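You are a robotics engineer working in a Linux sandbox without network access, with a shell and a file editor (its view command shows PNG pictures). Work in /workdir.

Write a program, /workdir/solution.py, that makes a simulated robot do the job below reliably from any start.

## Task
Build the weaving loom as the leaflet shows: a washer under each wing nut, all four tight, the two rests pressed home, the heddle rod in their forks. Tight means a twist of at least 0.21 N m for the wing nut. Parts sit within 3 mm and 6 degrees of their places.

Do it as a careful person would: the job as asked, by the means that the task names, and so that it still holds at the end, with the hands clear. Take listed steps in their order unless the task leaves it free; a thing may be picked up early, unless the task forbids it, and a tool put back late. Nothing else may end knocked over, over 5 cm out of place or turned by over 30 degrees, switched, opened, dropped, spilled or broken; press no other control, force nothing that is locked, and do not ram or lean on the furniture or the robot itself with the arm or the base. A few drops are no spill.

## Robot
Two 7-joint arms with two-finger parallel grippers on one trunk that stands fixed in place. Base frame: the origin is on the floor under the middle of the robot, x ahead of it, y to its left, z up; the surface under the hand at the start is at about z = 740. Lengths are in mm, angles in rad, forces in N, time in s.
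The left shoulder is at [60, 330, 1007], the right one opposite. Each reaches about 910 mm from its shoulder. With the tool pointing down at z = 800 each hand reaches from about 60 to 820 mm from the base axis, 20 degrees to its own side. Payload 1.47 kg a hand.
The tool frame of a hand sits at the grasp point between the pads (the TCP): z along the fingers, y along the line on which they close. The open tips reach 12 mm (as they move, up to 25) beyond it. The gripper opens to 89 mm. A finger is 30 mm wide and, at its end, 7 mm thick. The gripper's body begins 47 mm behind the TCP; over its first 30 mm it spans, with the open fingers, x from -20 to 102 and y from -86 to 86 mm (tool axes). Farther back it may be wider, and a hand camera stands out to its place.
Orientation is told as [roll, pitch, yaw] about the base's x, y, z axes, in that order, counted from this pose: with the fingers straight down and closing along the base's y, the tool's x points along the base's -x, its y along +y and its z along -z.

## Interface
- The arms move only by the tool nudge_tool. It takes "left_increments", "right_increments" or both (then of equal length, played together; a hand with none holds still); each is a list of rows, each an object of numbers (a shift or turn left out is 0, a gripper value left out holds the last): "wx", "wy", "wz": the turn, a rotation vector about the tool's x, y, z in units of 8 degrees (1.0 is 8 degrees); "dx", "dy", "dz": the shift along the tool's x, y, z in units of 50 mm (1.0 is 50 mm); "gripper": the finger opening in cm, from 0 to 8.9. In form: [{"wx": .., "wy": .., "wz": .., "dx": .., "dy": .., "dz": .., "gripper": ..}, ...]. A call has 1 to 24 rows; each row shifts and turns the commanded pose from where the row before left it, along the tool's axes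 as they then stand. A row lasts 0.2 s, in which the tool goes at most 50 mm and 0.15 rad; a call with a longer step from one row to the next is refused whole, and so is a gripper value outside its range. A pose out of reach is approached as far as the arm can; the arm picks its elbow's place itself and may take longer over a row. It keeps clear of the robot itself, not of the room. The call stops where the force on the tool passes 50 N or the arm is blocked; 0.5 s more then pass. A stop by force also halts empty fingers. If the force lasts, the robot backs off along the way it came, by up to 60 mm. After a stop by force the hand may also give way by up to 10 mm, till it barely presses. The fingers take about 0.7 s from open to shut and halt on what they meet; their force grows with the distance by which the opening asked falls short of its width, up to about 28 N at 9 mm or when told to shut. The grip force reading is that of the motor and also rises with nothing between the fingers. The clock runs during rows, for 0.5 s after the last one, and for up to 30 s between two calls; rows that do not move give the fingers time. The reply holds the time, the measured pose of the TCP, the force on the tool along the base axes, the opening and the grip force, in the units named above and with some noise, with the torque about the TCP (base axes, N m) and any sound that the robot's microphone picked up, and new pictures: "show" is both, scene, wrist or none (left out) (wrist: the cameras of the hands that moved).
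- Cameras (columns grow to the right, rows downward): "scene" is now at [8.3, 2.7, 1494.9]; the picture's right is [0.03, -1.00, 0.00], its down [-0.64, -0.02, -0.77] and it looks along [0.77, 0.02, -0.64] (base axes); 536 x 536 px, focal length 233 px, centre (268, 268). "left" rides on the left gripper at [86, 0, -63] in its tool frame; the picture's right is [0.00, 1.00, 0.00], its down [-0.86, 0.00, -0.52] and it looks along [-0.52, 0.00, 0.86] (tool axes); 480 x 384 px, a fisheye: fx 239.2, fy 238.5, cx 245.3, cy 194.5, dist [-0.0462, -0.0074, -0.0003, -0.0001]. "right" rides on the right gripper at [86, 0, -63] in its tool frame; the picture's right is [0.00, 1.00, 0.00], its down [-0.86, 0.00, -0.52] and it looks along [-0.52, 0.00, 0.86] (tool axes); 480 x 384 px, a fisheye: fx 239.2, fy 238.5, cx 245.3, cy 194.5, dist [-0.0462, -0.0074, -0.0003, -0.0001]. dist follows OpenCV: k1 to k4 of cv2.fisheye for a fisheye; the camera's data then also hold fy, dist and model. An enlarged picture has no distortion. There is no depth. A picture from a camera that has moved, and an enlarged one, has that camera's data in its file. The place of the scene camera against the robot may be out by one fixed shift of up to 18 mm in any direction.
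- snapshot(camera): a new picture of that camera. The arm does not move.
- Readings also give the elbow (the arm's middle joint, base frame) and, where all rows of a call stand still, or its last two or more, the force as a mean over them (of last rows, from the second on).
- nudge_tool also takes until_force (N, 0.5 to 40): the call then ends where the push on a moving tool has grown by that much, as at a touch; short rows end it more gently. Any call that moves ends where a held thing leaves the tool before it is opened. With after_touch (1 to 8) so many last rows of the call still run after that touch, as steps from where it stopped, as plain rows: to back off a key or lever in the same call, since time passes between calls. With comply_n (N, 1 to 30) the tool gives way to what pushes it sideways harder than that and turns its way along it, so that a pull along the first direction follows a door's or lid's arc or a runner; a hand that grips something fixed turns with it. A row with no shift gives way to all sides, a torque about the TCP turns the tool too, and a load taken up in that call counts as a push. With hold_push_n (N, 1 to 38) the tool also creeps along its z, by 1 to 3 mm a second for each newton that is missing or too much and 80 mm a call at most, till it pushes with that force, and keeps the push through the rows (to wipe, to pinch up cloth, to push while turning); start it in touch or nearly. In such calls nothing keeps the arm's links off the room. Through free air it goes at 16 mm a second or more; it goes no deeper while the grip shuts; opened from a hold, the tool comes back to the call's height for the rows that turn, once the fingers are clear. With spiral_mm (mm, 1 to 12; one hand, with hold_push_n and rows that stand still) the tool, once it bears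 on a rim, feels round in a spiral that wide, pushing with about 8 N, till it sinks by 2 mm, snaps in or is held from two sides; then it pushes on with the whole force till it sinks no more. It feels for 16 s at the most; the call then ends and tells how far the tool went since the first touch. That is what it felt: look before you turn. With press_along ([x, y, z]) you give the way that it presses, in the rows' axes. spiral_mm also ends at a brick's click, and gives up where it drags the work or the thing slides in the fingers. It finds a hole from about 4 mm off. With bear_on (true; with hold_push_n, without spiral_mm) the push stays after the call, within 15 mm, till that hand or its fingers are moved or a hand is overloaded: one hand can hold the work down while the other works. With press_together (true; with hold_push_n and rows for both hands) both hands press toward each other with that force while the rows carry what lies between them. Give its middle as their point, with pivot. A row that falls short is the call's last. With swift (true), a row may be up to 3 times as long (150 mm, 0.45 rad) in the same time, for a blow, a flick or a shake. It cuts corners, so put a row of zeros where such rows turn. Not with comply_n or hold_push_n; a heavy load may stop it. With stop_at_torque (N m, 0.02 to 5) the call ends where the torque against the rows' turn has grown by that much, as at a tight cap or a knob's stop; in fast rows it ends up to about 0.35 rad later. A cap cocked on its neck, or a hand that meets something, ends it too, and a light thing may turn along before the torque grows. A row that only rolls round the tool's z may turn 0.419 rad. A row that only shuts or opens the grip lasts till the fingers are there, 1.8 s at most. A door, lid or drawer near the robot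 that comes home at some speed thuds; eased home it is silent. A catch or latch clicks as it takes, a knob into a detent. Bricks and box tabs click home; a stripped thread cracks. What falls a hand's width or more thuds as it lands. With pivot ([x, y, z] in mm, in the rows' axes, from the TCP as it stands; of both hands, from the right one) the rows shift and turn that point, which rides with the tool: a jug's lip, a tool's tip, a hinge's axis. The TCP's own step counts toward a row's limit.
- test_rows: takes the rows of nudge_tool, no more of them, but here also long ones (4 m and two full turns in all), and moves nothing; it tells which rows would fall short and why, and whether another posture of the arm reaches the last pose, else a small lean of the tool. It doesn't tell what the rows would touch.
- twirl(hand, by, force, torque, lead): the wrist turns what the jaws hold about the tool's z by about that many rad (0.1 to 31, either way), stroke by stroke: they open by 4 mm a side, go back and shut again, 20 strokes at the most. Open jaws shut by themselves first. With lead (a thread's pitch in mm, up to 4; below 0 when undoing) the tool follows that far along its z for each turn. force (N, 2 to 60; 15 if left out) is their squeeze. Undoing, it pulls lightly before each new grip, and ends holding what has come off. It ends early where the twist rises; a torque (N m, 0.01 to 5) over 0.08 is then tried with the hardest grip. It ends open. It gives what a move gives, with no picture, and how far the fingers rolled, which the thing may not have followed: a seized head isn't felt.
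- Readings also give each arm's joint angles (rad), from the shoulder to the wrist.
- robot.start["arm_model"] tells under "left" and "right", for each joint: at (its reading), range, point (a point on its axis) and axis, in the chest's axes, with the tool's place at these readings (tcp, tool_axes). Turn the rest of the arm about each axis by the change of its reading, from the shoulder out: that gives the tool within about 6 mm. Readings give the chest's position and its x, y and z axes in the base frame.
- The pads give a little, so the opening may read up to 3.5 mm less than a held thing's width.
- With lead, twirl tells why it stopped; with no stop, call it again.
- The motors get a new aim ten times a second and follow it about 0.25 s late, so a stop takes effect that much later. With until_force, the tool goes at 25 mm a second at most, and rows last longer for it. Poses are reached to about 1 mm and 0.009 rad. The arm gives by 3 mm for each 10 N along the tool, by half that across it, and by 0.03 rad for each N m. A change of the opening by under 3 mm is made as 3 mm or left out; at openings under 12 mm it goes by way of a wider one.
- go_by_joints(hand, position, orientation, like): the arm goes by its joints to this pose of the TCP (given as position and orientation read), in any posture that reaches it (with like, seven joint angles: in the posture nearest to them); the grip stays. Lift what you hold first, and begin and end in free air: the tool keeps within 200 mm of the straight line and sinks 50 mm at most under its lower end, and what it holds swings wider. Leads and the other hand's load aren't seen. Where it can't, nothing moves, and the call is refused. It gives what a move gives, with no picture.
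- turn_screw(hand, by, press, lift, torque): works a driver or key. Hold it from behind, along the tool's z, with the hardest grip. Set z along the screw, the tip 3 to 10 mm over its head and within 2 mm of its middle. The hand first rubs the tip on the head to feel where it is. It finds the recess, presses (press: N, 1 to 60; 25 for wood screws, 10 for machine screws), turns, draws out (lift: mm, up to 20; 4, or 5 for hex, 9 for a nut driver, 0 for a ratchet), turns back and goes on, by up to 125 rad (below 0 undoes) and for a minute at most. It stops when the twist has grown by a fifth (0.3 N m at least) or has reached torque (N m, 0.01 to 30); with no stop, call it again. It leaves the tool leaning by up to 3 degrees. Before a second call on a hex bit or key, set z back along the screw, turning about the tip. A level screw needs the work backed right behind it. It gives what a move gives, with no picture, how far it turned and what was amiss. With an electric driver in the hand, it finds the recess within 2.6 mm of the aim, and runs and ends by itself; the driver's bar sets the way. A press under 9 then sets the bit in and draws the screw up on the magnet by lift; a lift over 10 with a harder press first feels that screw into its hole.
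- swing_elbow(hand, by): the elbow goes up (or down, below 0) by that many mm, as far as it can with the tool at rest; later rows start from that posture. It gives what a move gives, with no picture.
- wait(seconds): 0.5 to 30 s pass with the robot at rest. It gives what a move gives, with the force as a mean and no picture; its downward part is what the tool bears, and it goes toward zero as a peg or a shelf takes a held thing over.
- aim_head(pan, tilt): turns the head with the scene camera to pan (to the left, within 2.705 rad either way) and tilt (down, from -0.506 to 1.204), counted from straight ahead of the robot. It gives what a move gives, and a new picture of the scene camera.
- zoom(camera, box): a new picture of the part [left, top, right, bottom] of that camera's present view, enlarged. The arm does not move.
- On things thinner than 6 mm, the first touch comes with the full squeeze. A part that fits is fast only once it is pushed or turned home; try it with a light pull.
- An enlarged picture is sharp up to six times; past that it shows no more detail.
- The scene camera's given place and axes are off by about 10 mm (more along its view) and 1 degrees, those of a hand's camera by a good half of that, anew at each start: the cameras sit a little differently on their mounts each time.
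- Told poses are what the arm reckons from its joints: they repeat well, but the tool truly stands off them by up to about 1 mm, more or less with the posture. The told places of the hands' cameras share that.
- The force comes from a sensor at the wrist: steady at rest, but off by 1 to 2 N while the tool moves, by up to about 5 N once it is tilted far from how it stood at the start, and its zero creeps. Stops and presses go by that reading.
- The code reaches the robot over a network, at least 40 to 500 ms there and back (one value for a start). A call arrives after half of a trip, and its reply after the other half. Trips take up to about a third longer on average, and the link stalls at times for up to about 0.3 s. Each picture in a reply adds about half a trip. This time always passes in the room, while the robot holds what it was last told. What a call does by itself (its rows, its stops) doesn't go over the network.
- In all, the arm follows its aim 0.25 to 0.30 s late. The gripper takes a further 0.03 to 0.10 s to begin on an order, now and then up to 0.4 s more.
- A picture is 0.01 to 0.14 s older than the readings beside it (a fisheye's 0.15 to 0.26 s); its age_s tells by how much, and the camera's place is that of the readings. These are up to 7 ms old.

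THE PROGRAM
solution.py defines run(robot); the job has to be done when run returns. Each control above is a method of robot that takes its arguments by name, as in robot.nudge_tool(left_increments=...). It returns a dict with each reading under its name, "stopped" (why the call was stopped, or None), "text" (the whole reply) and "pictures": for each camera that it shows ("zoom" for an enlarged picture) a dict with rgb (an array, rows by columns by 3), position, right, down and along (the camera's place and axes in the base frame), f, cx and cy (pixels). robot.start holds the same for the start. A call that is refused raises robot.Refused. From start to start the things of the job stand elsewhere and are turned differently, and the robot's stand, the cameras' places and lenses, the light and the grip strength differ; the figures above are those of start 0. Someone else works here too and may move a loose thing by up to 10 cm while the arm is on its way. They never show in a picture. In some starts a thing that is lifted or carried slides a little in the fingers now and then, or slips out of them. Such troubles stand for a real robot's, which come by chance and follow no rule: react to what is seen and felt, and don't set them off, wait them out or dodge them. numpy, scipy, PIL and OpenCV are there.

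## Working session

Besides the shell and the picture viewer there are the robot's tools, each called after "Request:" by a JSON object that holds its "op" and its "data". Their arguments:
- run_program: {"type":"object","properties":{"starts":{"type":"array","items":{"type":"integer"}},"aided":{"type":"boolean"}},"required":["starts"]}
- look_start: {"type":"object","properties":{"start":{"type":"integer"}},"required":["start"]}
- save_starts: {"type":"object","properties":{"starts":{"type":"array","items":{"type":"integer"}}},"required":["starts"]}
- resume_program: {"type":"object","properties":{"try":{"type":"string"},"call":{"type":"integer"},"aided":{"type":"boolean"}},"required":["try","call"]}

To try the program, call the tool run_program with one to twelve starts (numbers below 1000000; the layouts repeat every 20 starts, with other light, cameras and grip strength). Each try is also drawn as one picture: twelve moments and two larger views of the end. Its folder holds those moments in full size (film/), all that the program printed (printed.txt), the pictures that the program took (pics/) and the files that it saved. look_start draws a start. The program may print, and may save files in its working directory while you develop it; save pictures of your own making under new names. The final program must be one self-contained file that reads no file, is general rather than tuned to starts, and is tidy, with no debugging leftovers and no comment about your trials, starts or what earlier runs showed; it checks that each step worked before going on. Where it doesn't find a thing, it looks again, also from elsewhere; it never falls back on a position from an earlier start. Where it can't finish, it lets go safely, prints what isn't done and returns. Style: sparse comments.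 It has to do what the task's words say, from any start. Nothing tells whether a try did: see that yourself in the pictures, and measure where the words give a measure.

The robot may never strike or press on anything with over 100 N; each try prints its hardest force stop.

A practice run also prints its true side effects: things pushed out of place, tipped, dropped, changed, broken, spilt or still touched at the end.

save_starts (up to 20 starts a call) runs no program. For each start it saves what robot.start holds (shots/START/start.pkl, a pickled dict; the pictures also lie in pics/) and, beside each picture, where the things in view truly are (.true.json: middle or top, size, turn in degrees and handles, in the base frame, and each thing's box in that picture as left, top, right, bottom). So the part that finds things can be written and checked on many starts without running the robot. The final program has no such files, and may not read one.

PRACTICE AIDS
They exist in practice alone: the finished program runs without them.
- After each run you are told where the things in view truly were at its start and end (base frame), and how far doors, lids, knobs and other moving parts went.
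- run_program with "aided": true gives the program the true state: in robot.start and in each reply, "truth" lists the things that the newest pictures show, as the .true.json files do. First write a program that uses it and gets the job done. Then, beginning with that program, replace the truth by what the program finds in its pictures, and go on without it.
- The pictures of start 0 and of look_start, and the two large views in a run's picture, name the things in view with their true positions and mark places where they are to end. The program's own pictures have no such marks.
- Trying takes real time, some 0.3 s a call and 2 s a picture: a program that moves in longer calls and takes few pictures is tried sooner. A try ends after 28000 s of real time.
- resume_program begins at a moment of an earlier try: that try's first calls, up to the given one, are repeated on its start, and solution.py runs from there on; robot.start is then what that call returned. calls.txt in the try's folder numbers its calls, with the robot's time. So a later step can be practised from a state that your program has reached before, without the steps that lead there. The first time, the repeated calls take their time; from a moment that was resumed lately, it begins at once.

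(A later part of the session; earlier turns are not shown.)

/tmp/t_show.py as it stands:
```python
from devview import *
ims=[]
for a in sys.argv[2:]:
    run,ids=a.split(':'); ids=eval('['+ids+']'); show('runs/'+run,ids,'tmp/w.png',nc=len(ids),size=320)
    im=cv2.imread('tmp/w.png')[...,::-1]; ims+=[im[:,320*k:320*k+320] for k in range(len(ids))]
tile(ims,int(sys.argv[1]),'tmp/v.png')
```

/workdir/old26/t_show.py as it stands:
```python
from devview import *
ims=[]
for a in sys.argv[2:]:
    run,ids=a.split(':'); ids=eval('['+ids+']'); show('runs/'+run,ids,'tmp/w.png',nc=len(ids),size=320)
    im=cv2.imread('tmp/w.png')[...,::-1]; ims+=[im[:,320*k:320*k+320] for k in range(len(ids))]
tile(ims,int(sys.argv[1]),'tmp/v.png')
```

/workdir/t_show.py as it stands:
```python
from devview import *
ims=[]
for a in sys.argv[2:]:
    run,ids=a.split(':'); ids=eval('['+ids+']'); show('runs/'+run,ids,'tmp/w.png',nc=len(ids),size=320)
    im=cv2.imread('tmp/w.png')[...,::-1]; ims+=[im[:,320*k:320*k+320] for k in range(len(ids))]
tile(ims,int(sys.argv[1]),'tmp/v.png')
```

```bash
cd /workdir; for s in 941 943 945 946 947; do echo "== $s"; grep -E 'FLAT|FOUND|flat|rub|PRINT|grip |regard|!' runs/031_start$s/dev.log | grep -v 'changed by as much' | awk '/FLAT/{f=1} f' | grep -v 'grip 9.1\|w 1[78].[09] \|!.*limit' | sed -E 's/\] \[[-0-9.]+, [-0-9.]+, [-0-9.]+\]z[-0-9.]+ \[[-0-9.]+, [-0-9.]+, [-0-9.]+\]z[-0-9.]+/]/; s/board \[.*brink/brink/' | cut -c1-200 | head -14; done
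```

```text
== 941
  80.1 #66 FLAT [474.  92. 769.]
  98.1 #93 FOUND [474.8  93.2 769.4] 4
 116.0 #96 flat v48 [474.6  93.1 769.2] d [-0.2 -0.1 -0.2] edge 18.4 brink 599.0 met 1.00
 134.1 #108  rub r [474.9  93.4 795.7] [11.7 -7.2  0. ] [-0.1, -0.4, 13.0]z-0.2 [-3.6, 1.2, 12.5]z-0.3 [-1.1, -0.9, 3.0]z0.0 went [11.9 -7.   0. ]
 137.3 #111  flat v49 [485.6  85.6 769.2] d [-0.8 -0.3 -0. ] edge 2.4 brink 599.0 met 0.88
 161.1 #125 PRINT a washer is not where it was [21.6, 21.2]
 223.7 #173 FLAT [489. 271. 749.]
 227.8 #177 flat v72 [489.2 271.4 749.6] d [ 0.5  0.2 -0.2] edge 0.0 brink 599.0 met 1.00
 242.9 #188  rub l [489.5 271.9 774.5] [-17.6  -0.    0. ] [-0.3, 1.8, 11.6]z-0.2 [3.6, 1.0, 10.2]z-0.4 [0.2, 0.4, -0.1]z0.2 went [-17.9  -0.6   0.2]
 246.1 #191  flat v73 [473.6 271.  749.7] d [ 2.1 -0.3  0.1] edge 13.1 brink 599.0 met 0.85
 261.2 #202  rub l [473.9 271.4 774.3] [-11.8  -0.    0. ] [-0.5, 1.1, 10.9]z-0.1 [2.4, 0.4, 11.0]z0.1 [-0.3, -0.4, -0.1]z0.2 went [-12.3  -0.8   0.2]
 264.4 #205  flat v74 [461.8 271.  749.7] d [0. 0. 0.] edge 1.4 brink 599.0 met 0.36
 264.4 #205 PRINT a washer is not where it was [41.6, 88.8]
== 943
  80.7 #68 FLAT [419. 320. 740.]
  93.6 #93 FOUND [705.4 435.6 771.4] 4
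 117.8 #98 PRINT a washer is not where it was [23.8, 88.4]
 163.5 #139 regard v68 l w 18.2 [-0.9 -0.1 22.6] yaw 0.4 tilt 179.4 d [-0.6  0.1 -0.4 -0.8 -0.1 -0.5] met 0.96
 174.3 #145 FLAT [569. 370. 749.]
 178.5 #149 flat v69 [569.3 369.1 749.8] d [ 0.1 -1.   0. ] edge 0.0 brink 599.0 met 1.00
 200.8 #165  rub l [569.4 368.6 774.5] [-51.  -0.   0.] [0.7, 0.8, 11.8]z-0.1 [4.4, 0.3, 10.0]z-0.1 [5.1, 0.0, 12.0]z-0.1 [0.0, 0.2, 0.6]z0.0 went [-51.   -0.7   0. ]
 204.0 #168  flat v70 [519.9 368.5 749.9] d [ 1.6 -0.6  0.1] edge 9.7 brink 599.0 met 0.80
 217.4 #177  rub l [520.4 369.2 774.6] [-7. -0.  0.] [1.2, 0.7, 10.8]z-0.1 [4.6, 0.8, 10.6]z0.0 [0.0, 0.0, 0.4]z0.0 went [-7.2 -0.8  0. ]
 220.6 #180  flat v71 [512.9 368.5 749.9] d [0. 0. 0.] edge 3.0 brink 599.0 met 0.39
 220.6 #180 PRINT a washer is not where it was [41.9, 88.4]
== 945
  93.3 #69 FLAT [570. 170. 749.]
  97.2 #73 flat v30 [571.  170.5 749.6] d [ 1.2  0.3 -0.2] edge 298.9 brink 599.0 met 1.00
 119.1 #89  rub l [571.1 170.1 774. ] [-51.   0.   0.] [-0.4, -0.4, 10.3]z-0.1 [3.6, 0.0, 10.1]z-0.1 [4.8, 0.6, 11.7]z-0.1 [0.1, -0.2, 0.0]z0.1 went [-50.1   0.2   0.1]
 122.3 #92  flat v31 [521.9 170.8 749.6] d [ 1.9  0.3 -0. ] edge 11.8 brink 599.0 met 0.81
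 135.6 #101  rub l [522.2 170.6 774.4] [-9.  0.  0.] [-0.8, -0.2, 12.9]z-0.2 [3.9, 0.7, 10.8]z-0.2 [-0.2, -0.2, 0.5]z-0.2 went [-8.9  0.6 -0.2]
 138.7 #104  flat v32 [512.9 170.8 749.6] d [0. 0. 0.] edge 3.0 brink 599.0 met 0.38
 138.7 #104 PRINT a washer is not where it was [42.5, 88.8]
 192.2 #147 FLAT [540. 220. 749.]
 203.4 #154 flat v53 [539.6 221.3 749.7] d [-0.5  1.1 -0.1] edge 0.0 brink 599.0 met 0.99
 222.7 #169  rub l [539.8 221.6 774.2] [-21.   0.   0.] [-0.3, 0.9, 11.1]z-0.2 [4.1, 0.8, 10.5]z-0.1 [0.1, 0.2, -0.1]z-0.2 went [-21.5   0.3  -0.2]
 225.8 #172  flat v54 [519.1 221.4 749.6] d [ 0.5  0.2 -0. ] edge 9.0 brink 599.0 met 0.78
 239.2 #181  rub l [520.  221.5 774.1] [-7.  0.  0.] [0.0, -0.5, 11.3]z-0.1 [3.4, 0.6, 9.9]z0.1 [0.4, 0.0, 0.7]z0.0 went [-7.5  0.4  0. ]
 242.4 #184  flat v55 [512.4 221.9 749.7] d [0.3 0.4 0. ] edge 2.2 brink 599.0 met 0.74
 266.3 #203 PRINT a washer is not where it was [32.4, 31.9]
== 946
 106.7 #66 FLAT [370. 221. 740.]
 131.7 #94 FOUND [368.6 221.6 740.8] 4
 151.0 #97 flat v48 [369.1 222.2 740.6] d [ 0.4  0.5 -0.2] edge 0.0 brink 599.0 met 0.97
 190.9 #117  rub l [369.2 222.1 766.5] [  0.1 200.    0. ] [0.2, -0.2, 5.7]z-0.3 [-0.5, -2.5, 8.7]z-0.6 [-0.1, -3.3, 8.8]z-0.4 [-0.2, -3.5, 9.6]z-0.5 [-0.8, -3.4, 10.2]z-0.4 [-1.2, -3.2, 8.9]z-0.6 [-0
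 190.9 #117 PRINT the left hand was stopped: stopped in row 8 (left hand): the force on the tool passed its limit at 50 N (the readings are from after the stop); the commanded pose is now the measured
 245.7 #156 regard v68 l w 18.1 [-0.2  0.  21.7] yaw -0.4 tilt 179.9 d [-0.3 -0.  -0.1 -0.2 -0.2  0.5] met 0.99
 258.3 #162 FLAT [490.  21. 749.]
 263.4 #166 flat v69 [489.7  21.6 749.8] d [0.  0.7 0. ] edge 0.0 brink 599.0 met 0.96
 291.8 #180  rub r [490.1  21.7 774.6] [-17.7 -17.7   0. ] [0.2, -0.4, 7.2]z-0.1 [2.2, 2.2, 7.0]z-0.1 [-0.3, 0.1, 0.4]z0.2 went [-17.4 -18.7   0.2]
 295.6 #183  flat v70 [473.7   5.8 749.8] d [ 1.7  1.9 -0. ] edge 20.1 brink 599.0 met 0.91
 321.0 #195  rub l [473.9   5.8 775.4] [-12.2   0.    0. ] [-0.3, 1.4, 7.8]z-0.1 [0.0, -0.2, 0.0]z-0.1 went [-9.9  0.6 -0.1]
 321.0 #195 PRINT the left hand was stopped: stopped in row 5 (left hand): the force on the tool passed its limit at 50 N (the readings are from after the stop); the commanded pose is now the measured
== 947
 148.4 #110 FLAT [489.  21. 749.]
 152.2 #114 flat v50 [487.8  21.7 749.8] d [-1.3  0.8 -0. ] edge 0.0 brink 599.0 met 1.00
 173.7 #127  rub l [487.9  21.6 775.5] [-17.4   0.    0. ] [0.6, -0.6, 11.1]z-0.2 [4.6, -0.2, 11.0]z-0.4 [0.0, -0.2, -0.1]z-0.1 went [-17.5   0.1  -0.1]
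 177.0 #130  flat v51 [471.3  21.6 750. ] d [ 0.9 -0.1  0.2] edge 12.7 brink 599.0 met 0.89
 190.6 #139  rub l [471.8  21.6 775.5] [-10.8   0.    0. ] [-1.0, -0.7, 10.5]z-0.2 [4.2, 0.8, 10.3]z-0.1 [0.0, -0.1, 0.6]z-0.1 went [-11.    0.2  -0.1]
 193.9 #142  flat v52 [461.9  21.9 750. ] d [ 1.4  0.3 -0. ] edge 3.1 brink 599.0 met 0.88
 238.5 #170  rub l [467.   24.6 775.4] [-6.  0.  0.] [-0.5, 0.7, 11.6]z-0.2 [4.2, 0.1, 10.5]z-0.2 [0.0, -0.3, 0.3]z0.0 went [-6.9 -0.1  0. ]
 241.8 #173  flat v55 [460.6  23.8 750. ] d [-0.1 -0.4 -0. ] edge 1.8 brink 599.0 met 0.88
 269.8 #191 PRINT a washer is not where it was [31.6, 32.4]
```

```bash
cd /workdir; ./lf 031_start941 137 162 | cut -c1-170; echo; ./lf 031_start945 242 267 | cut -c1-170; echo; ./lf 031_start947 75 110 | cut -c1-170 | head -14; echo;  ./lf 031_start947 193 270 | cut -c1-170; python3 t_show.py 4 031_start941:74,49,50 031_start943:71 031_start944:58 031_start945:32,55,56
```

```text
137 flat v49 [485.6 85.6 769.2] d [-0.8 -0.3 -0.] edge 2.4 board [0. 0.] brink 599.0 met 0.88
137 (<[486. 86. 769.] right c2.5 w16+6 p0/r0->p0 [519. -74. 757.]> True) 0.6s
139 inspect v50 r <washer [484.4 86.2 769.6] yaw -31.7 tilt 0.0> d [-1.3 -0.1 1.2 0. -0. 0.] met 0.07
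139 clasp <[484. 86. 770.] right c2.9 w16+6 p-0/r0->p0 [519. -74. 757.]>
144 lower -0.10 miss [-0.06 -0.25] F [-0.1 -0.1 0.1] w 21.6
150 (<[484. 86. 770.] left c4.0 w16+6 p-0/r0->p0 [519. -74. 757.]> True) 0.6s
161 inspect v51 l <washer [484.4 86.2 769.6] yaw -31.7 tilt 0.0> d [0. 0. 0. 0. 0. 0.] met 0.05
161 PRINT a washer is not where it was [21.6, 21.2]


242 flat v55 [512.4 221.9 749.7] d [0.3 0.4 0.] edge 2.2 board [0.1 -0.] brink 599.0 met 0.74
242 (<[512. 222. 750.] left c1.3 w16+16 p0/r0->p-0 [570. -125. 757.]> True) 0.0s
243 inspect v56 l <washer [512. 221.9 748.3] yaw 180.0 tilt 0.0> d [0.5 -0. -0.5 0. 0. -0.] met 0.89
243 clasp <[512. 222. 749.] left c1.3 w16+16 p0/r0->p-0 [570. -125. 757.]>
251 lower 0.68 miss [0.13 -0.74] F [-0.4 -0.3 0.1] w 32.4
257 (<[512. 222. 749.] right c1.9 w16+16 p0/r0->p-0 [600. -125. 757.]> True) 0.0s
266 inspect v57 r <washer [512. 221.9 748.3] yaw 180.0 tilt 0.0> d [0. 0. 0. 0. 0. 0.] met 0.03
266 PRINT a washer is not where it was [32.4, 31.9]


75 lower 0.56 miss [0.01 -0.45] F [-0.1 -0.1 -0.1] w 31.6
76 grip 9.1 18.0
78 regard v29 r w 18.0 [8. -0. 23.5] yaw 0.2 tilt 179.9 d [0.9 0. -0.3 -0.3 -0.2 -0.6] met 0.87
83 PRINT a washer has slipped out of the hand [88.8, 9.6]
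86 survey
105 (<[700. -74. 757.] right c0.7 w18+14 p0/r0->p0 [489. 21. 755.]> True) 0.2s


193 flat v52 [461.9 21.9 750.] d [1.4 0.3 -0.] edge 3.1 board [0.1 -0.] brink 599.0 met 0.88
193 (<[462. 22. 750.] left c1.4 w16+16 p0/r0->p0 [519. -74. 757.]> True) 0.0s
195 inspect v53 l <washer [462. 22.1 749.6] yaw 180.0 tilt 0.0> d [-0.1 -0.2 0.5 0. -0. -0.] met 0.76
195 clasp <[462. 22. 750.] left c1.3 w16+16 p0/r0->p0 [519. -74. 757.]>
199 lower -0.22 miss [0.68 0.09] F [0.4 -0.3 0.2] w 32.4
206 (<[462. 22. 750.] right c1.8 w16+16 p0/r0->p0 [519. -74. 757.]> True) 0.0s
215 inspect v54 r <washer [466.7 24.2 749.2] yaw 180.0 tilt 0.0> d [-4.7 -2. -0.4 -0. 0. -0.] met 0.83
215 (None True) 0.3s
215 edge_out <washer [466.7 24.2 749.2] yaw 180.0 tilt 0.0>
232 lower -0.07 miss [0.26 0.45] F [0.1 -0.4 0.5] w 0.0
238 rub l [467. 24.6 775.4] [-6. 0. 0.] [0.3, 0.8, 7.8]z-0.2 [-0.2, 0.5, 11.5]z-0.2 [-0.5, 0.7, 11.6]z-0.2 [4.2, 0.1, 10
241 flat v55 [460.6 23.8 750.] d [-0.1 -0.4 -0.] edge 1.8 board [0. -0.] brink 599.0 met 0.88
241 (<[461. 24. 750.] left c2.6 w16+16 p0/r0->p0 [519. -74. 757.]> True) 0.0s
243 inspect v56 l <washer [461. 23.7 749.8] yaw 180.0 tilt 0.0> d [-0.4 0.1 0.6 0. -0. -0.] met 0.08
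243 clasp <[461. 24. 751.] left c2.5 w16+16 p0/r0->p0 [519. -74. 757.]>
252 lower 0.24 miss [-0.11 0.36] F [0.1 -0.3 0.] w 31.6
258 (<[461. 24. 751.] right c3.0 w16+16 p0/r0->p0 [519. -74. 757.]> True) 0.0s
269 inspect v57 r <washer [461. 23.7 749.8] yaw 180.0 tilt 0.0> d [0. 0. 0. 0. 0. 0.] met 0.05
269 PRINT a washer is not where it was [31.6, 32.4]
```

View /workdir/tmp/v.png

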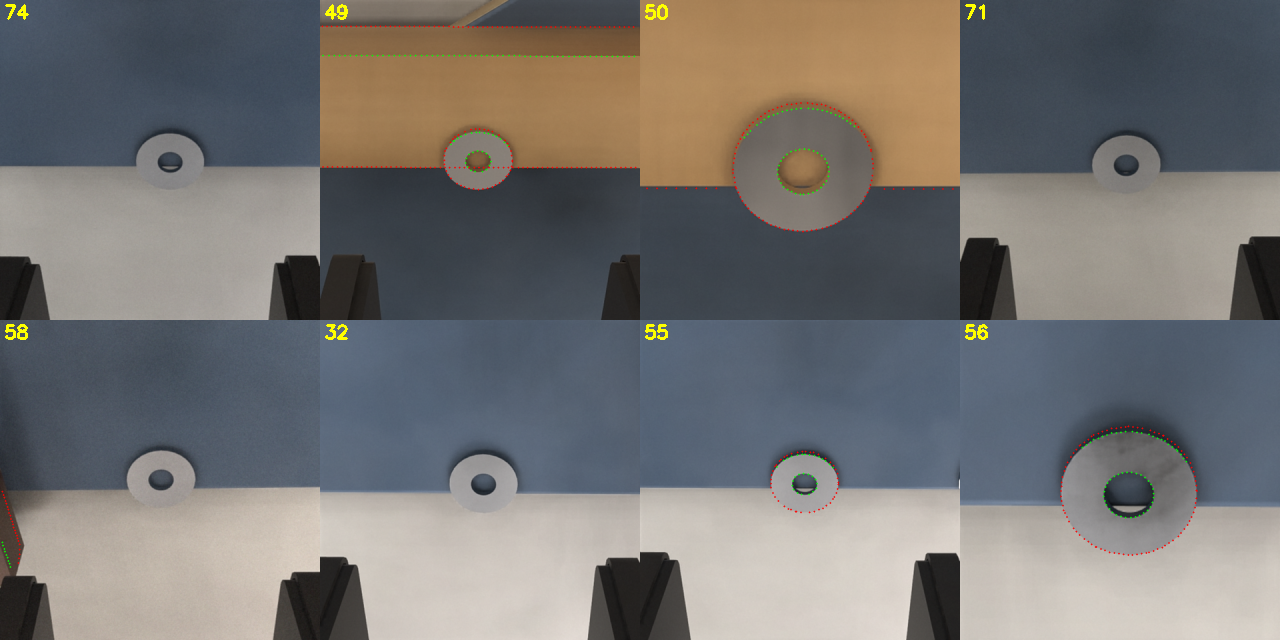

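```bash
cd /workdir; for s in 940 942 944 941 945 947; do echo "== $s"; grep -A4 -E 'clasp.* w16\+' runs/031_start$s/dev.log | grep -v '^--' | sed -E 's/nudge_tool stopped//; s/: the force on the tool changed.*/ touch/' | cut -c1-130; done; head -c 600 runs/031_start945/calls.txt; grep -n '' runs/031_start945/calls.txt | sed -n '188,196p' | cut -c1-400
```

```text
== 940
 222.7 #179 clasp <[511. 320. 750.] left c1.3 w16+16 p0/r0->p0 [ 569. -124.  757.]>
 229.3 #184  lower -0.29 miss [0.17 0.13] F [0.9 0.4 0.3] w 31.9
 231.6 #185    !  in row 7 (left hand) touch
 232.5 #186  grip 7 16.7
 234.5 #188 regard v59 l w 16.7 [17.9 -0.  22.4] yaw -179.3 tilt 179.4 d [-0.2 -0.  -0.2  0.7  0.2 -1.2] met 0.94
== 942
 174.3 #102 clasp <[462.  66. 750.] left c1.4 w16+16 p0/r0->p0 [519. -76. 757.]>
 181.3 #105  lower -0.42 miss [0.14 0.34] F [ 0.2 -0.2  0. ] w 32.0
 183.7 #106    !  in row 7 (left hand) touch
 185.1 #107  grip 7 16.8
 187.5 #109 regard v34 l w 16.8 [17.9 -0.  22.1] yaw 179.6 tilt 179.8 d [ 0.2 -0.  -0.2  0.1 -0.4  1.3] met 0.83
== 944
 200.8 #116 clasp <[557. 109. 770.] right c2.4 w16+6 p0/r-0->p0 [640. -75. 757.]>
 210.9 #122  lower 0.15 miss [ 0.21 -0.18] F [0.  0.1 0.1] w 21.2
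 214.4 #124  grip 7 16.8
 216.7 #126 regard v51 r w 16.8 [17.5 -0.  22.1] yaw 179.7 tilt 179.8 d [-0.7 -0.  -0.1 -0.2  0.  -0.2] met 0.86
 216.7 #126 put <[557. 109. 814.] right c2.4 w16+6 p0/r-0->p0 [640. -75. 757.]>
== 941
 139.3 #113 clasp <[484.  86. 770.] right c2.9 w16+6 p-0/r0->p0 [519. -74. 757.]>
 144.4 #115  lower -0.10 miss [-0.06 -0.25] F [-0.1 -0.1  0.1] w 21.6
 150.4 #119 first_carry .. .. .. -> (<[484.  86. 770.] left c4.0 w16+6 p-0/r0->p0 [519. -74. 757.]> True) 0.6s
 161.1 #125 inspect v51 l <washer [484.4  86.2 769.6] yaw -31.7 tilt 0.0> d [0. 0. 0. 0. 0. 0.] met 0.05
 161.1 #125 PRINT a washer is not where it was [21.6, 21.2]
== 945
 243.8 #186 clasp <[512. 222. 749.] left c1.3 w16+16 p0/r0->p-0 [ 570. -125.  757.]>
 251.6 #192  lower 0.68 miss [ 0.13 -0.74] F [-0.4 -0.3  0.1] w 32.4
 253.4 #193    !  in row 7 (left hand) touch
 257.6 #196 first_carry .. .. .. -> (<[512. 222. 749.] right c1.9 w16+16 p0/r0->p-0 [ 600. -125.  757.]> True) 0.0s
 266.3 #203 inspect v57 r <washer [512.  221.9 748.3] yaw 180.0 tilt 0.0> d [0. 0. 0. 0. 0. 0.] met 0.03
== 947
 195.4 #144 clasp <[462.  22. 750.] left c1.3 w16+16 p0/r0->p0 [519. -74. 757.]>
 199.4 #146  lower -0.22 miss [0.68 0.09] F [ 0.4 -0.3  0.2] w 32.4
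 206.2 #150 first_carry .. .. .. -> (<[462.  22. 750.] right c1.8 w16+16 p0/r0->p0 [519. -74. 757.]> True) 0.0s
 215.7 #156 inspect v54 r <washer [466.7  24.2 749.2] yaw 180.0 tilt 0.0> d [-4.7 -2.  -0.4 -0.   0.  -0. ] met 0.83
 215.7 #156 first_carry .. .. .. -> (None True) 0.3s
 243.3 #175 clasp <[461.  24. 751.] left c2.5 w16+16 p0/r0->p0 [519. -74. 757.]>
 252.5 #181  lower 0.24 miss [-0.11  0.36] F [ 0.1 -0.3  0. ] w 31.6
 258.8 #185 first_carry .. .. .. -> (<[461.  24. 751.] right c3.0 w16+16 p0/r0->p0 [519. -74. 757.]> True) 0.0s
 269.8 #191 inspect v57 r <washer [461.   23.7 749.8] yaw 180.0 tilt 0.0> d [0. 0. 0. 0. 0. 0.] met 0.05
 269.8 #191 PRINT a washer is not where it was [31.6, 32.4]
1 2.2 s go_by_joints
2 3.4 s nudge_tool
3 4.2 s nudge_tool
4 4.3 s zoom
5 5.5 s nudge_tool
6 5.6 s zoom
7 6.6 s nudge_tool
8 6.7 s zoom
9 13.9 s go_by_joints
10 15.1 s nudge_tool
11 15.9 s nudge_tool
12 15.9 s zoom
13 17.2 s nudge_tool
14 17.2 s zoom
15 18.5 s nudge_tool
16 18.5 s zoom
17 24.7 s go_by_joints
18 25.9 s nudge_tool
19 26.0 s zoom
20 26.1 s zoom
21 29.1 s go_by_joints
22 30.3 s nudge_tool
23 30.4 s zoom
24 30.5 s zoom
25 30.6 s zoom
26 30.7 s zoom
27 30.8 s zoom
28 30.9 s zoom
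29 31.0 s zoom
30 31.1 s zoom
31 31.2 s zoom
32 34.0 s go_by_joints
33 36.0 s nudge_tool
34 42.4 s go_by_188:188 246.0 s nudge_tool
189:189 246.9 s nudge_tool
190:190 247.9 s nudge_tool
191:191 248.9 s nudge_tool
192:192 251.6 s nudge_tool
193:193 253.4 s nudge_tool
194:194 254.6 s nudge_tool
195:195 255.6 s nudge_tool
196:196 257.6 s nudge_tool
```

```bash
cd /workdir && wc -l geom.py parts.py see.py bench.py hand.py plan.py work.py job.py prog.py dev.py dry.py && cat geom.py parts.py
```

```text
   333 geom.py
   121 parts.py
   139 see.py
   266 bench.py
   363 hand.py
   317 plan.py
   373 work.py
   642 job.py
    61 prog.py
   191 dev.py
   126 dry.py
  2932 total
from copy import copy
import numpy as np
import cv2
from scipy.spatial import ConvexHull
from scipy.spatial.transform import Rotation as Rot

X, Y, UP = np.eye(3)


class Trouble(Exception):
    pass


class Lost(Trouble):
    pass


class Refusal(Trouble):
    pass


MISHAPS = Trouble, ValueError, IndexError, cv2.error


def unit(v):
    v = np.asarray(v, float)
    return v / (np.linalg.norm(v, axis=-1, keepdims=True) + 1e-12)


def turn(vec):
    return Rot.from_rotvec(vec).as_matrix()


def rz(a):
    return turn([0, 0, a])


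def yaw_of(T):
    return np.arctan2(T[1, 0], T[0, 0])


def heading(along):
    """Level axes with x that way."""
    return rz(np.arctan2(along[1], along[0]))


def angle_of(R):
    return np.arccos(np.clip((np.trace(R) - 1) / 2, -1, 1))


def frame(R=None, p=(0, 0, 0)):
    T = np.eye(4)
    if R is not None:
        T[:3, :3] = R
    T[:3, 3] = p
    return T


def shifted(T, by):
    return frame(T[:3, :3], T[:3, 3] + by)


def inv(T):
    return frame(T[:3, :3].T, -T[:3, :3].T @ T[:3, 3])


def apply(T, P):
    return np.asarray(P, float) @ T[:3, :3].T + T[:3, 3]


def wrap(a, period=2 * np.pi):
    return (a + period / 2) % period - period / 2


def box(x, y, z):
    return np.array([[a, b, c] for a in x for b in y for c in z], float)


def ring(r, z, x=0.0, y=0.0, n=32):
    a = np.arange(n) * 2 * np.pi / n
    return np.stack([x + r * np.cos(a), y + r * np.sin(a), np.full(n, float(z))], 1)


def lathe(profile, x=0.0, y=0.0, n=32):
    return np.vstack([ring(r, z, x, y, n) for r, z in profile])


def prism(outline_xz, half_y):
    return np.array([[x, s * half_y, z] for x, z in outline_xz for s in (-1, 1)], float)


class Shape:
    """A union of convex parts, with the rims of its holes as extra edges."""

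    def __init__(self, parts, rims=(), tint=None, only=None):
        self.tint, self.only = tint, only
        self.parts = [np.asarray(p, float) for p in parts]
        self.planes, edges, n1, n2, owner = [], [], [], [], []
        first = 0
        for k, p in enumerate(self.parts):
            hull = ConvexHull(p)
            eq = hull.equations
            self.planes.append(eq[np.unique(eq.round(5), axis=0, return_index=True)[1]])
            for f, (tri, near) in enumerate(zip(hull.simplices, hull.neighbors)):
                for c, g in enumerate(near):
                    if g > f and eq[f, :3] @ eq[g, :3] < 0.9999:
                        edges.append(first + np.delete(tri, c))
                        n1.append(eq[f, :3]), n2.append(eq[g, :3]), owner.append(k)
            first += len(p)
        for pts, normal in rims:
            for i in range(len(pts)):
                edges.append([first + i, first + (i + 1) % len(pts)])
                n1.append(normal), n2.append(normal), owner.append(-1)
            first += len(pts)
        self.V = np.vstack(self.parts + [pts for pts, _ in rims])
        self.E, self.owner = np.array(edges), np.array(owner)
        self.n1, self.n2 = np.array(n1, float), np.array(n2, float)
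        self.sharp = ((self.n1 * self.n2).sum(1) < 0.8) | (self.owner < 0)
        self.centres = np.array([p.mean(0) for p in self.parts] + [np.zeros(3)])
        self.radii = np.array([np.linalg.norm(p - p.mean(0), axis=1).max() for p in self.parts])

    def blocks(self, eye, P, reach=1.0, grow=-0.03):
        """Which of the lines from eye to P, cut off at that share of their length, pass through it."""
        hit, towards = np.zeros(len(P), bool), self.centres[:-1] - eye
        close = (towards ** 2).sum(1) - (unit(P - eye) @ towards.T) ** 2 < (self.radii + 2 * abs(grow)) ** 2
        for k in np.flatnonzero(close.any(0)):
            eq, rays = self.planes[k], close[:, k]
            start = eq[:, :3] @ eye + eq[:, 3] - grow
            rate = (P[rays] - eye) @ eq[:, :3].T
            t = -start / np.where(np.abs(rate) < 1e-9, 1e-9, rate)
            enter = np.where(rate < 0, t, 0).max(1)
            leave = np.where(rate >= 0, t, reach).min(1)
            hit[rays] |= enter < np.minimum(leave, reach)
        return hit

    def surface(self, spacing):
        """Points on its sharp edges and over its faces."""
        rng, points = np.random.default_rng(0), [self.V]
        for a, b in self.V[self.E[self.sharp]]:
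            points.append(np.linspace(a, b, int(np.linalg.norm(b - a) / spacing * 2) + 2))
        for part in self.parts:
            corners = part[ConvexHull(part).simplices]
            area = np.linalg.norm(np.cross(corners[:, 1] - corners[:, 0], corners[:, 2] - corners[:, 0]), axis=1) / 2
            faces = rng.choice(len(area), int(area.sum() / spacing ** 2), p=area / area.sum())
            points.append(np.einsum('ni,nij->nj', rng.dirichlet([1, 1, 1], len(faces)), corners[faces]))
        return np.vstack(points)

    def gap(self, P):
        """A lower bound on the distance of each point from it; below 0 inside."""
        return np.min([(P @ eq[:, :3].T + eq[:, 3]).max(1) for eq in self.planes], 0)


class View:
    """A picture with its camera; fix is the camera's true pose in its told frame."""

    def __init__(self, pic, fix=np.eye(4), cast=(0, 0)):
        self.rgb, self.cast = np.asarray(pic['rgb']), cast
        axes = np.stack([pic['right'], pic['down'], pic['along']], 1)
        self.told = frame(Rot.from_matrix(axes).as_matrix(), pic['position'])
        self.T = self.told @ fix
        self.f = np.array([pic['f'], pic.get('fy', pic['f'])])
        self.c = np.array([pic['cx'], pic['cy']]) - 0.5
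        self.k = np.asarray(pic['dist']) if pic.get('model') == 'fisheye' else None
        self.size = np.array(self.rgb.shape[1::-1])
        self.smooth = cv2.GaussianBlur(self.rgb.astype(np.float32), (0, 0), 0.8)
        self.hidden_by, self.margin = [], 1.5

    def behind(self, things):
        """The same view, told that these things may hide others."""
        view = copy(self)
        view.hidden_by = self.hidden_by + [(t.kind.shape, t.T) for t in things]
        return view

    def hues(self, uv):
        """Red over green and green over blue at these pixels, as logarithms, less those of the board."""
        return -np.diff(np.log(sample(self.smooth, uv) + 6), axis=-1) - self.cast

    def bend(self, t):
        return t * (1 + sum(k * t ** (2 * i + 2) for i, k in enumerate(self.k)))

    def pixels(self, Q):
        if self.k is None:
            return self.c + self.f * Q[..., :2] / np.maximum(Q[..., 2:], 1e-3)
        r = np.linalg.norm(Q[..., :2], axis=-1, keepdims=True) + 1e-9
        return self.c + self.f * Q[..., :2] / r * self.bend(np.minimum(np.arctan2(r, Q[..., 2:]), 1.5))

    def project(self, P):
        return self.pixels(apply(inv(self.T), P))

    def rays(self, uv):
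        q = (np.asarray(uv, float) - self.c) / self.f
        if self.k is not None:
            r = np.linalg.norm(q, axis=-1, keepdims=True) + 1e-9
            t = np.linspace(0, 1.5, 300)
            q = q / r * np.tan(np.interp(r, self.bend(t), t))
        return unit(np.concatenate([q, np.ones_like(q[..., :1])], -1)) @ self.T[:3, :3].T

    def on_plane(self, uv, z):
        d = self.rays(uv)
        return self.T[:3, 3] + d * (z - self.T[2, 3]) / np.minimum(d[..., 2:], -1e-3)

    def inside(self, uv, margin=2):
        return ((uv > margin) & (uv < self.size - 1 - margin)).all(-1)

    def sees(self, P):
        ok, eye = self.inside(self.project(P)), self.T[:3, 3]
        for k, (shape, T) in enumerate(self.hidden_by):
            back, ends = inv(T), P[ok] + 3 * (k > 0) * unit(eye - P[ok])
            ok[ok] = ~shape.blocks(apply(back, eye), apply(back, ends), grow=self.margin)
        return ok

    def scale(self, P):
        """Pixels per mm at P."""
        q = apply(inv(self.T), P)
        return self.f[0] / (q[2] if self.k is None else np.linalg.norm(q))


def sample(image, uv):
    flat = uv.reshape(-1, 2).astype(np.float32)
    rows = np.zeros((-(-len(flat) // 1024) * 1024, 2), np.float32)
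    rows[:len(flat)] = flat
    out = cv2.remap(image, rows.reshape(-1, 1024, 2), None, cv2.INTER_LINEAR, borderMode=cv2.BORDER_REPLICATE)
    return out.reshape(len(rows), -1)[:len(flat)].reshape(uv.shape[:-1] + image.shape[2:])


def edge_points(view, shape, T, step=5.0, creases=True):
    """Points on the edges of the shape that the view shows: edge, share along it, picture normal, on the outline."""
    eye = apply(inv(T), view.T[:3, 3])
    A, B = shape.V[shape.E[:, 0]], shape.V[shape.E[:, 1]]
    to_eye = unit(eye - A)
    f1, f2 = (shape.n1 * to_eye).sum(1), (shape.n2 * to_eye).sum(1)
    border = (f1 > 0) != (f2 > 0)
    crease = shape.sharp & (np.minimum(f1, f2) > 0.2) & ((shape.owner < 0) | creases)
    e = np.flatnonzero(border | crease)
    length = np.linalg.norm(view.project(apply(T, A[e])) - view.project(apply(T, B[e])), axis=1)
    count = np.minimum(length, 1500) / step
    marks = np.cumsum(count)
    at = np.arange(0.5, marks[-1]) if len(e) else np.zeros(0)
    k = np.searchsorted(marks, at)
    e, t = e[k], 1 - (marks[k] - at) / count[k]
    P = A[e] + t[:, None] * (B[e] - A[e])
    raised = P + (shape.owner[e] < 0)[:, None] * shape.n1[e]
    keep = view.sees(apply(T, P))
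    keep[keep] = ~shape.blocks(eye, raised[keep])
    e, t, P = e[keep], t[keep], P[keep]
    uv = view.project(apply(T, P))
    along = unit(view.project(apply(T, P + 0.1 * unit(B[e] - A[e]))) - uv)
    normal = np.stack([along[:, 1], -along[:, 0]], 1)
    outward = view.project(apply(T, P + 0.1 * unit(P - shape.centres[shape.owner[e]]))) - uv
    normal *= np.where((normal * outward).sum(1) < 0, -1, 1)[:, None]
    outline = border[e] & ~shape.blocks(eye, P, reach=3.0)
    keep = np.ones(len(P), bool) if shape.only is None else shape.only(P, outline)
    return e[keep], t[keep], P[keep], uv[keep], normal[keep], outline[keep]


def find_edges(view, uv, normal, outline, reach, tint=None):
    """The offset along each normal to the picture's edge, and that edge's weight."""
    s = np.arange(-reach - 1.5, reach + 1.51, 0.5)
    along = np.stack([-normal[:, 1], normal[:, 0]], 1)
    at = uv[:, None, None] + s[None, :, None, None] * normal[:, None, None] \
        + np.array([-1.5, 0, 1.5])[None, None, :, None] * along[:, None, None]
    colour = sample(view.smooth, at).mean(2)
    slope = np.linalg.norm(colour[:, 2:] - colour[:, :-2], axis=2)
    score = slope / (colour[:, 1:-1].mean(2) + 40)
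    if tint is not None:
        level = tint(colour)
        fall = np.pad(level[:, :-4] - level[:, 4:], ((0, 0), (1, 1)), 'edge')
        score = np.where(outline[:, None], score * np.clip(fall / 0.15, 0.02, 1), score)
    s = s[1:-1]
    peak = (slope[:, 1:-1] >= slope[:, :-2]) & (slope[:, 1:-1] > slope[:, 2:])
    best = (np.sqrt(score[:, 1:-1]) * peak * np.exp(-0.5 * (s[1:-1] / reach) ** 2)).argmax(1) + 1
    i = np.arange(len(uv))
    a, b, c = slope[i, best - 1], slope[i, best], slope[i, best + 1]
    shift = np.clip(0.25 * (a - c) / np.minimum(a - 2 * b + c, -1e-6), -0.5, 0.5)
    weight = np.clip((score[i, best] - 0.02) / 0.1, 0, 1) * peak[i, best - 1]
    return s[best] + shift, weight


def warm(c):
    return np.log((c[..., 0] + 8) / (c[..., 2] + 8))


def dark(c):
    return -np.log(c.mean(-1) + 8)


def nudged(T, x):
    """T shifted by x[:3] (mm) and turned about its own origin by x[3:6] (0.01 rad), both in the outer axes."""
    return frame(turn(np.asarray(x[3:6]) / 100) @ T[:3, :3], T[:3, 3] + x[:3])


def fit(place, spread, reach, step=4.0, rounds=6, tinted=1.0):
    """Fits x, which starts at 0 with that spread, so that the shapes of place(x) meet the pictures' edges.

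    place(x) lists (view, shape, pose); tinted is the share of the rounds that heed the shapes' colours.
    Returns x and the share of the edges that were met.
    """
    spread = np.maximum(np.asarray(spread, float), 1e-4)
    x = np.zeros(len(spread))
    met = 0.0
    for done in np.minimum(np.arange(rounds) / max(rounds - 2, 1), 1):
        found, total = [], 0.0
        for k, (view, shape, T) in enumerate(place(x)):
            P, uv, normal, outline = edge_points(view, shape, T, step)[2:]
            if len(P) < 4:
                continue
            wide = np.clip(reach * view.scale(apply(T, P.mean(0))), 2, 70) ** (1 - done) * 2 ** done
            offset, weight = find_edges(view, uv, normal, outline, wide, shape.tint if done < 1.01 * tinted else None)
            share = np.where(outline, 1.0, 0.5)
            found.append((k, P, uv + offset[:, None] * normal, normal, weight * share, np.full(len(P), wide / 4)))
            total += share.sum()
        if not found:
            return x, 0.0
        weight, width = (np.concatenate([f[i] for f in found]) for i in (4, 5))

        def misses(x):
            items = place(x)
            return np.concatenate([((items[k][0].project(apply(items[k][2], P)) - at) * normal).sum(1)
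                                   for k, P, at, normal, _, _ in found])

        r, x0 = misses(x), x.copy()
        J = np.stack([(misses(x + 1e-2 * e) - r) / 1e-2 for e in np.eye(len(x))], 1)
        for _ in range(6):
            now = r + J @ (x - x0)
            w = weight / (1 + (now / width) ** 2) / (3 * width) ** 2
            x = x - np.linalg.solve(J.T @ (w[:, None] * J) + np.diag(spread ** -2), J.T @ (w * now) + x / spread ** 2)
        met = (np.minimum(3 * weight, 1) * np.where(weight > 0, 1, 0) * (np.abs(r + J @ (x - x0)) < 1.3)).sum() / len(weight)
    return x, met


def refine(views, shape, T, spread, reach, **how):
    x, met = fit(lambda x: [(v, shape, nudged(T, x)) for v in views], spread, reach, **how)
    return nudged(T, x), met
from geom import *

TABLE_Z, BOARD_Z = 740.0, 749.0
QUARTER, HALF = frame(rz(np.pi / 2)), frame(rz(np.pi))


def tip_depth(opening):
    """How far the finger tips reach beyond the TCP."""
    return np.sqrt(55 ** 2 - (opening / 2 - 8.94) ** 2) - 29.6


def finger_parts(opening):
    def plate(half, end, radius, y0, y1):
        arc = np.linspace(0, np.pi / 2, 5)
        edge = [(s * (half - radius + radius * np.cos(t)), radius * (np.sin(t) - 1) - end) for s in (-1, 1) for t in arc]
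        return np.array([[x, y, z] for x, z in edge + [(-half, -38.4), (half, -38.4)] for y in (y0, y1)])

    one = [plate(15.92, 0, 3.84, 2.05, 6.94), plate(14.47, 1.37, 2.26, 0, 2.05), plate(7.83, 7.93, 5.84, 6.94, 13.96)]
    return [(p + [0, opening / 2, tip_depth(opening)]) * [1, s, 1] for p in one for s in (1, -1)]


def finger_shape(opening):
    return Shape(finger_parts(opening), tint=dark, only=lambda P, outline: outline & (P[:, 2] > tip_depth(opening) - 32))


def hand_boxes(opening):
    """Boxes (x, y and z ranges, tool axes) that hold the hand."""
    half, tip = opening / 2, tip_depth(opening)
    boxes = [((-21, 38), (-48, 48), (-75, -47)), ((-38, 38), (-48, 48), (-150, -75)),
             ((-20, 20), (-46 - 0.45 * opening, 46 + 0.45 * opening), (-80, -42)),
             ((70, 104), (-17, 17), (-88, -47)), ((20, 86), (-8, 8), (-110, -62))]
    for s in (1, -1):
        for x, y, z in ((16, (half, half + 7), (tip - 39, tip)), (8, (half + 7, half + 14), (tip - 39, tip - 8)),
                        (16, (half, half + 24), (-50, tip - 38))):
            boxes.append(((-x, x), tuple(sorted(s * np.array(y))), z))
    return np.array(boxes, float)


BOARD = Shape([box((-180, 180), (-440, 440), (-9, 0))], tint=lambda c: -warm(c))
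TABLE_SIDE = Shape([box((-440, 180), (-100, 0), (-9.2, -9))], only=lambda P, outline: P[:, 1] > -0.1)
RIM = np.array([p for z in (0, -5) for s in (1, -1) for p in
                [(x, 440 * s, z) for x in range(-180, 181, 4)] + [(180 * s, y, z) for y in range(-440, 441, 4)]], float)
STRIP_Y, STRIP_H = -245.0, 8.0
HOLDER_HOLES = np.array([(x + s, -385.0, 14) for x in (-105, 5) for s in (-12, 12)])
FIXTURES = Shape([box((x - 26, x + 26), (-399, -371), (0, 14)) for x in (-105, 5)]
                 + [box((-145, 85), (STRIP_Y - 4.75, STRIP_Y + 4.75), (0, STRIP_H))],
                 [(ring(3.6, z, x, y), UP) for x, y, z in HOLDER_HOLES], warm)

STUD_X, HOLE_X, PEG_X = 118.0, 92.0, 12.0
RAIL_H, BEAM_H, REST_H, STUD_TOP, WASHER_H = 20.0, 16.0, 38.0, 48.0, 1.6
ALONG_X = frame(turn([0, np.pi / 2, 0]))
WING = np.array([(5.2, 0.9), (12.1, 5.2), (15.9, 12.2), (14.5, 17.4), (9.9, 16.9), (5.0, 7.5)])
PRONG = np.array([(5.5, 22), (20, 22), (20, 38), (10, 38), (5.5, 33)])
NUT_TIP = 12.2

STUD = Shape([lathe([(3, RAIL_H - STUD_TOP), (3, -1), (2, 0)], n=20)], only=lambda P, outline: outline)
RAIL = Shape([box((-140, 140), (-16, 16), (0, RAIL_H))] + [STUD.V + [x, 0, STUD_TOP] for x in (-STUD_X, STUD_X)],
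             [(ring(3.1, RAIL_H - 0.9, x), UP) for x in (-PEG_X, PEG_X)], warm)
BEAM = Shape([box((-110, 110), (-15, 15), (0, BEAM_H)), box((-55, 55), (-5.5, 5.5), (BEAM_H, 24))],
             [(ring(3.5, BEAM_H, x), UP) for x in (-HOLE_X, HOLE_X)], warm,
             lambda P, outline: (P[:, 2] < BEAM_H + 0.1) & ((np.abs(P[:, 0]) > 60) | (np.abs(P[:, 1]) > 10)))
WASHER = Shape([lathe([(9.03, 0), (9.03, WASHER_H)], n=24)], [(ring(3.33, WASHER_H, n=24), UP)])
NUT = Shape([lathe([(7.2, 0), (6.05, 8)], n=28), prism(WING, 1.25), prism(WING * [-1, 1], 1.25)],
            [(ring(4.2, 0, n=24), -UP)], tint=warm)
REST = Shape([box((-20, 20), (-8, 8), (0, 23)), prism(PRONG, 8), prism(PRONG * [-1, 1], 8)]
             + [lathe([(2.2, -12), (2.9, -11), (2.9, 0)], x, n=16) for x in (-PEG_X, PEG_X)], tint=warm,
             only=lambda P, outline: outline | (np.abs(P[:, 2] - 22.5) > 0.6) | (np.abs(P[:, 0]) < 5.5))
ROD = Shape([apply(ALONG_X, lathe([(r - 0.8, -h), (r, 0.8 - h), (r, h - 0.8), (r - 0.8, h)], n=24))
             for r, h in ((11, 82), (5, 107))], tint=warm)


def ramp(x, low, high):
    return np.clip((x - low) / (high - low), 0, 1)


def brass(h):
    return ramp(h[..., 1] - h[..., 0], 0.2, 0.42)


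def light_wood(h):
    return ramp(h.sum(-1), 0.45, 0.65) * ramp(h[..., 1] - h[..., 0], 0, 0.06) * (1 - brass(h))


def dark_wood(h):
    return ramp(h[..., 0], 0.21, 0.32) * ramp(h[..., 0] - h[..., 1], -0.07, -0.01)


class Kind:
    def __init__(self, name, shape, colour, count, spacing):
        self.name, self.shape, self.colour, self.count = name, shape, colour, count
        self.points = shape.surface(spacing)
        self.size = np.ptp(shape.V, axis=0)
        self.middle = shape.V.min(0) + self.size / 2
        self.radius = np.linalg.norm(shape.V - self.middle, axis=1).max()


rail = Kind('rail', RAIL, light_wood, 2, 4.5)
beam = Kind('beam', BEAM, dark_wood, 2, 4.5)
rod = Kind('heddle rod', ROD, dark_wood, 1, 4.0)
washer = Kind('washer', WASHER, None, 4, 2.5)
nut = Kind('wing nut', NUT, brass, 4, 2.0)
rest = Kind('rest', REST, light_wood, 2, 3.0)
holders = Kind('holders', FIXTURES, light_wood, 1, 3.0)


class Thing:
    def __init__(self, kind, T, built=False):
        self.kind, self.T, self.built = kind, T, built
        self.studied = self.snug = self.fast = False
        self.slot = self.offset = None

    @property
    def middle(self):
        return apply(self.T, self.kind.middle)

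    @property
    def points(self):
        return apply(self.T, self.kind.points)

    def gap(self, P):
        return self.kind.shape.gap(apply(inv(self.T), np.reshape(P, (-1, 3))))
```

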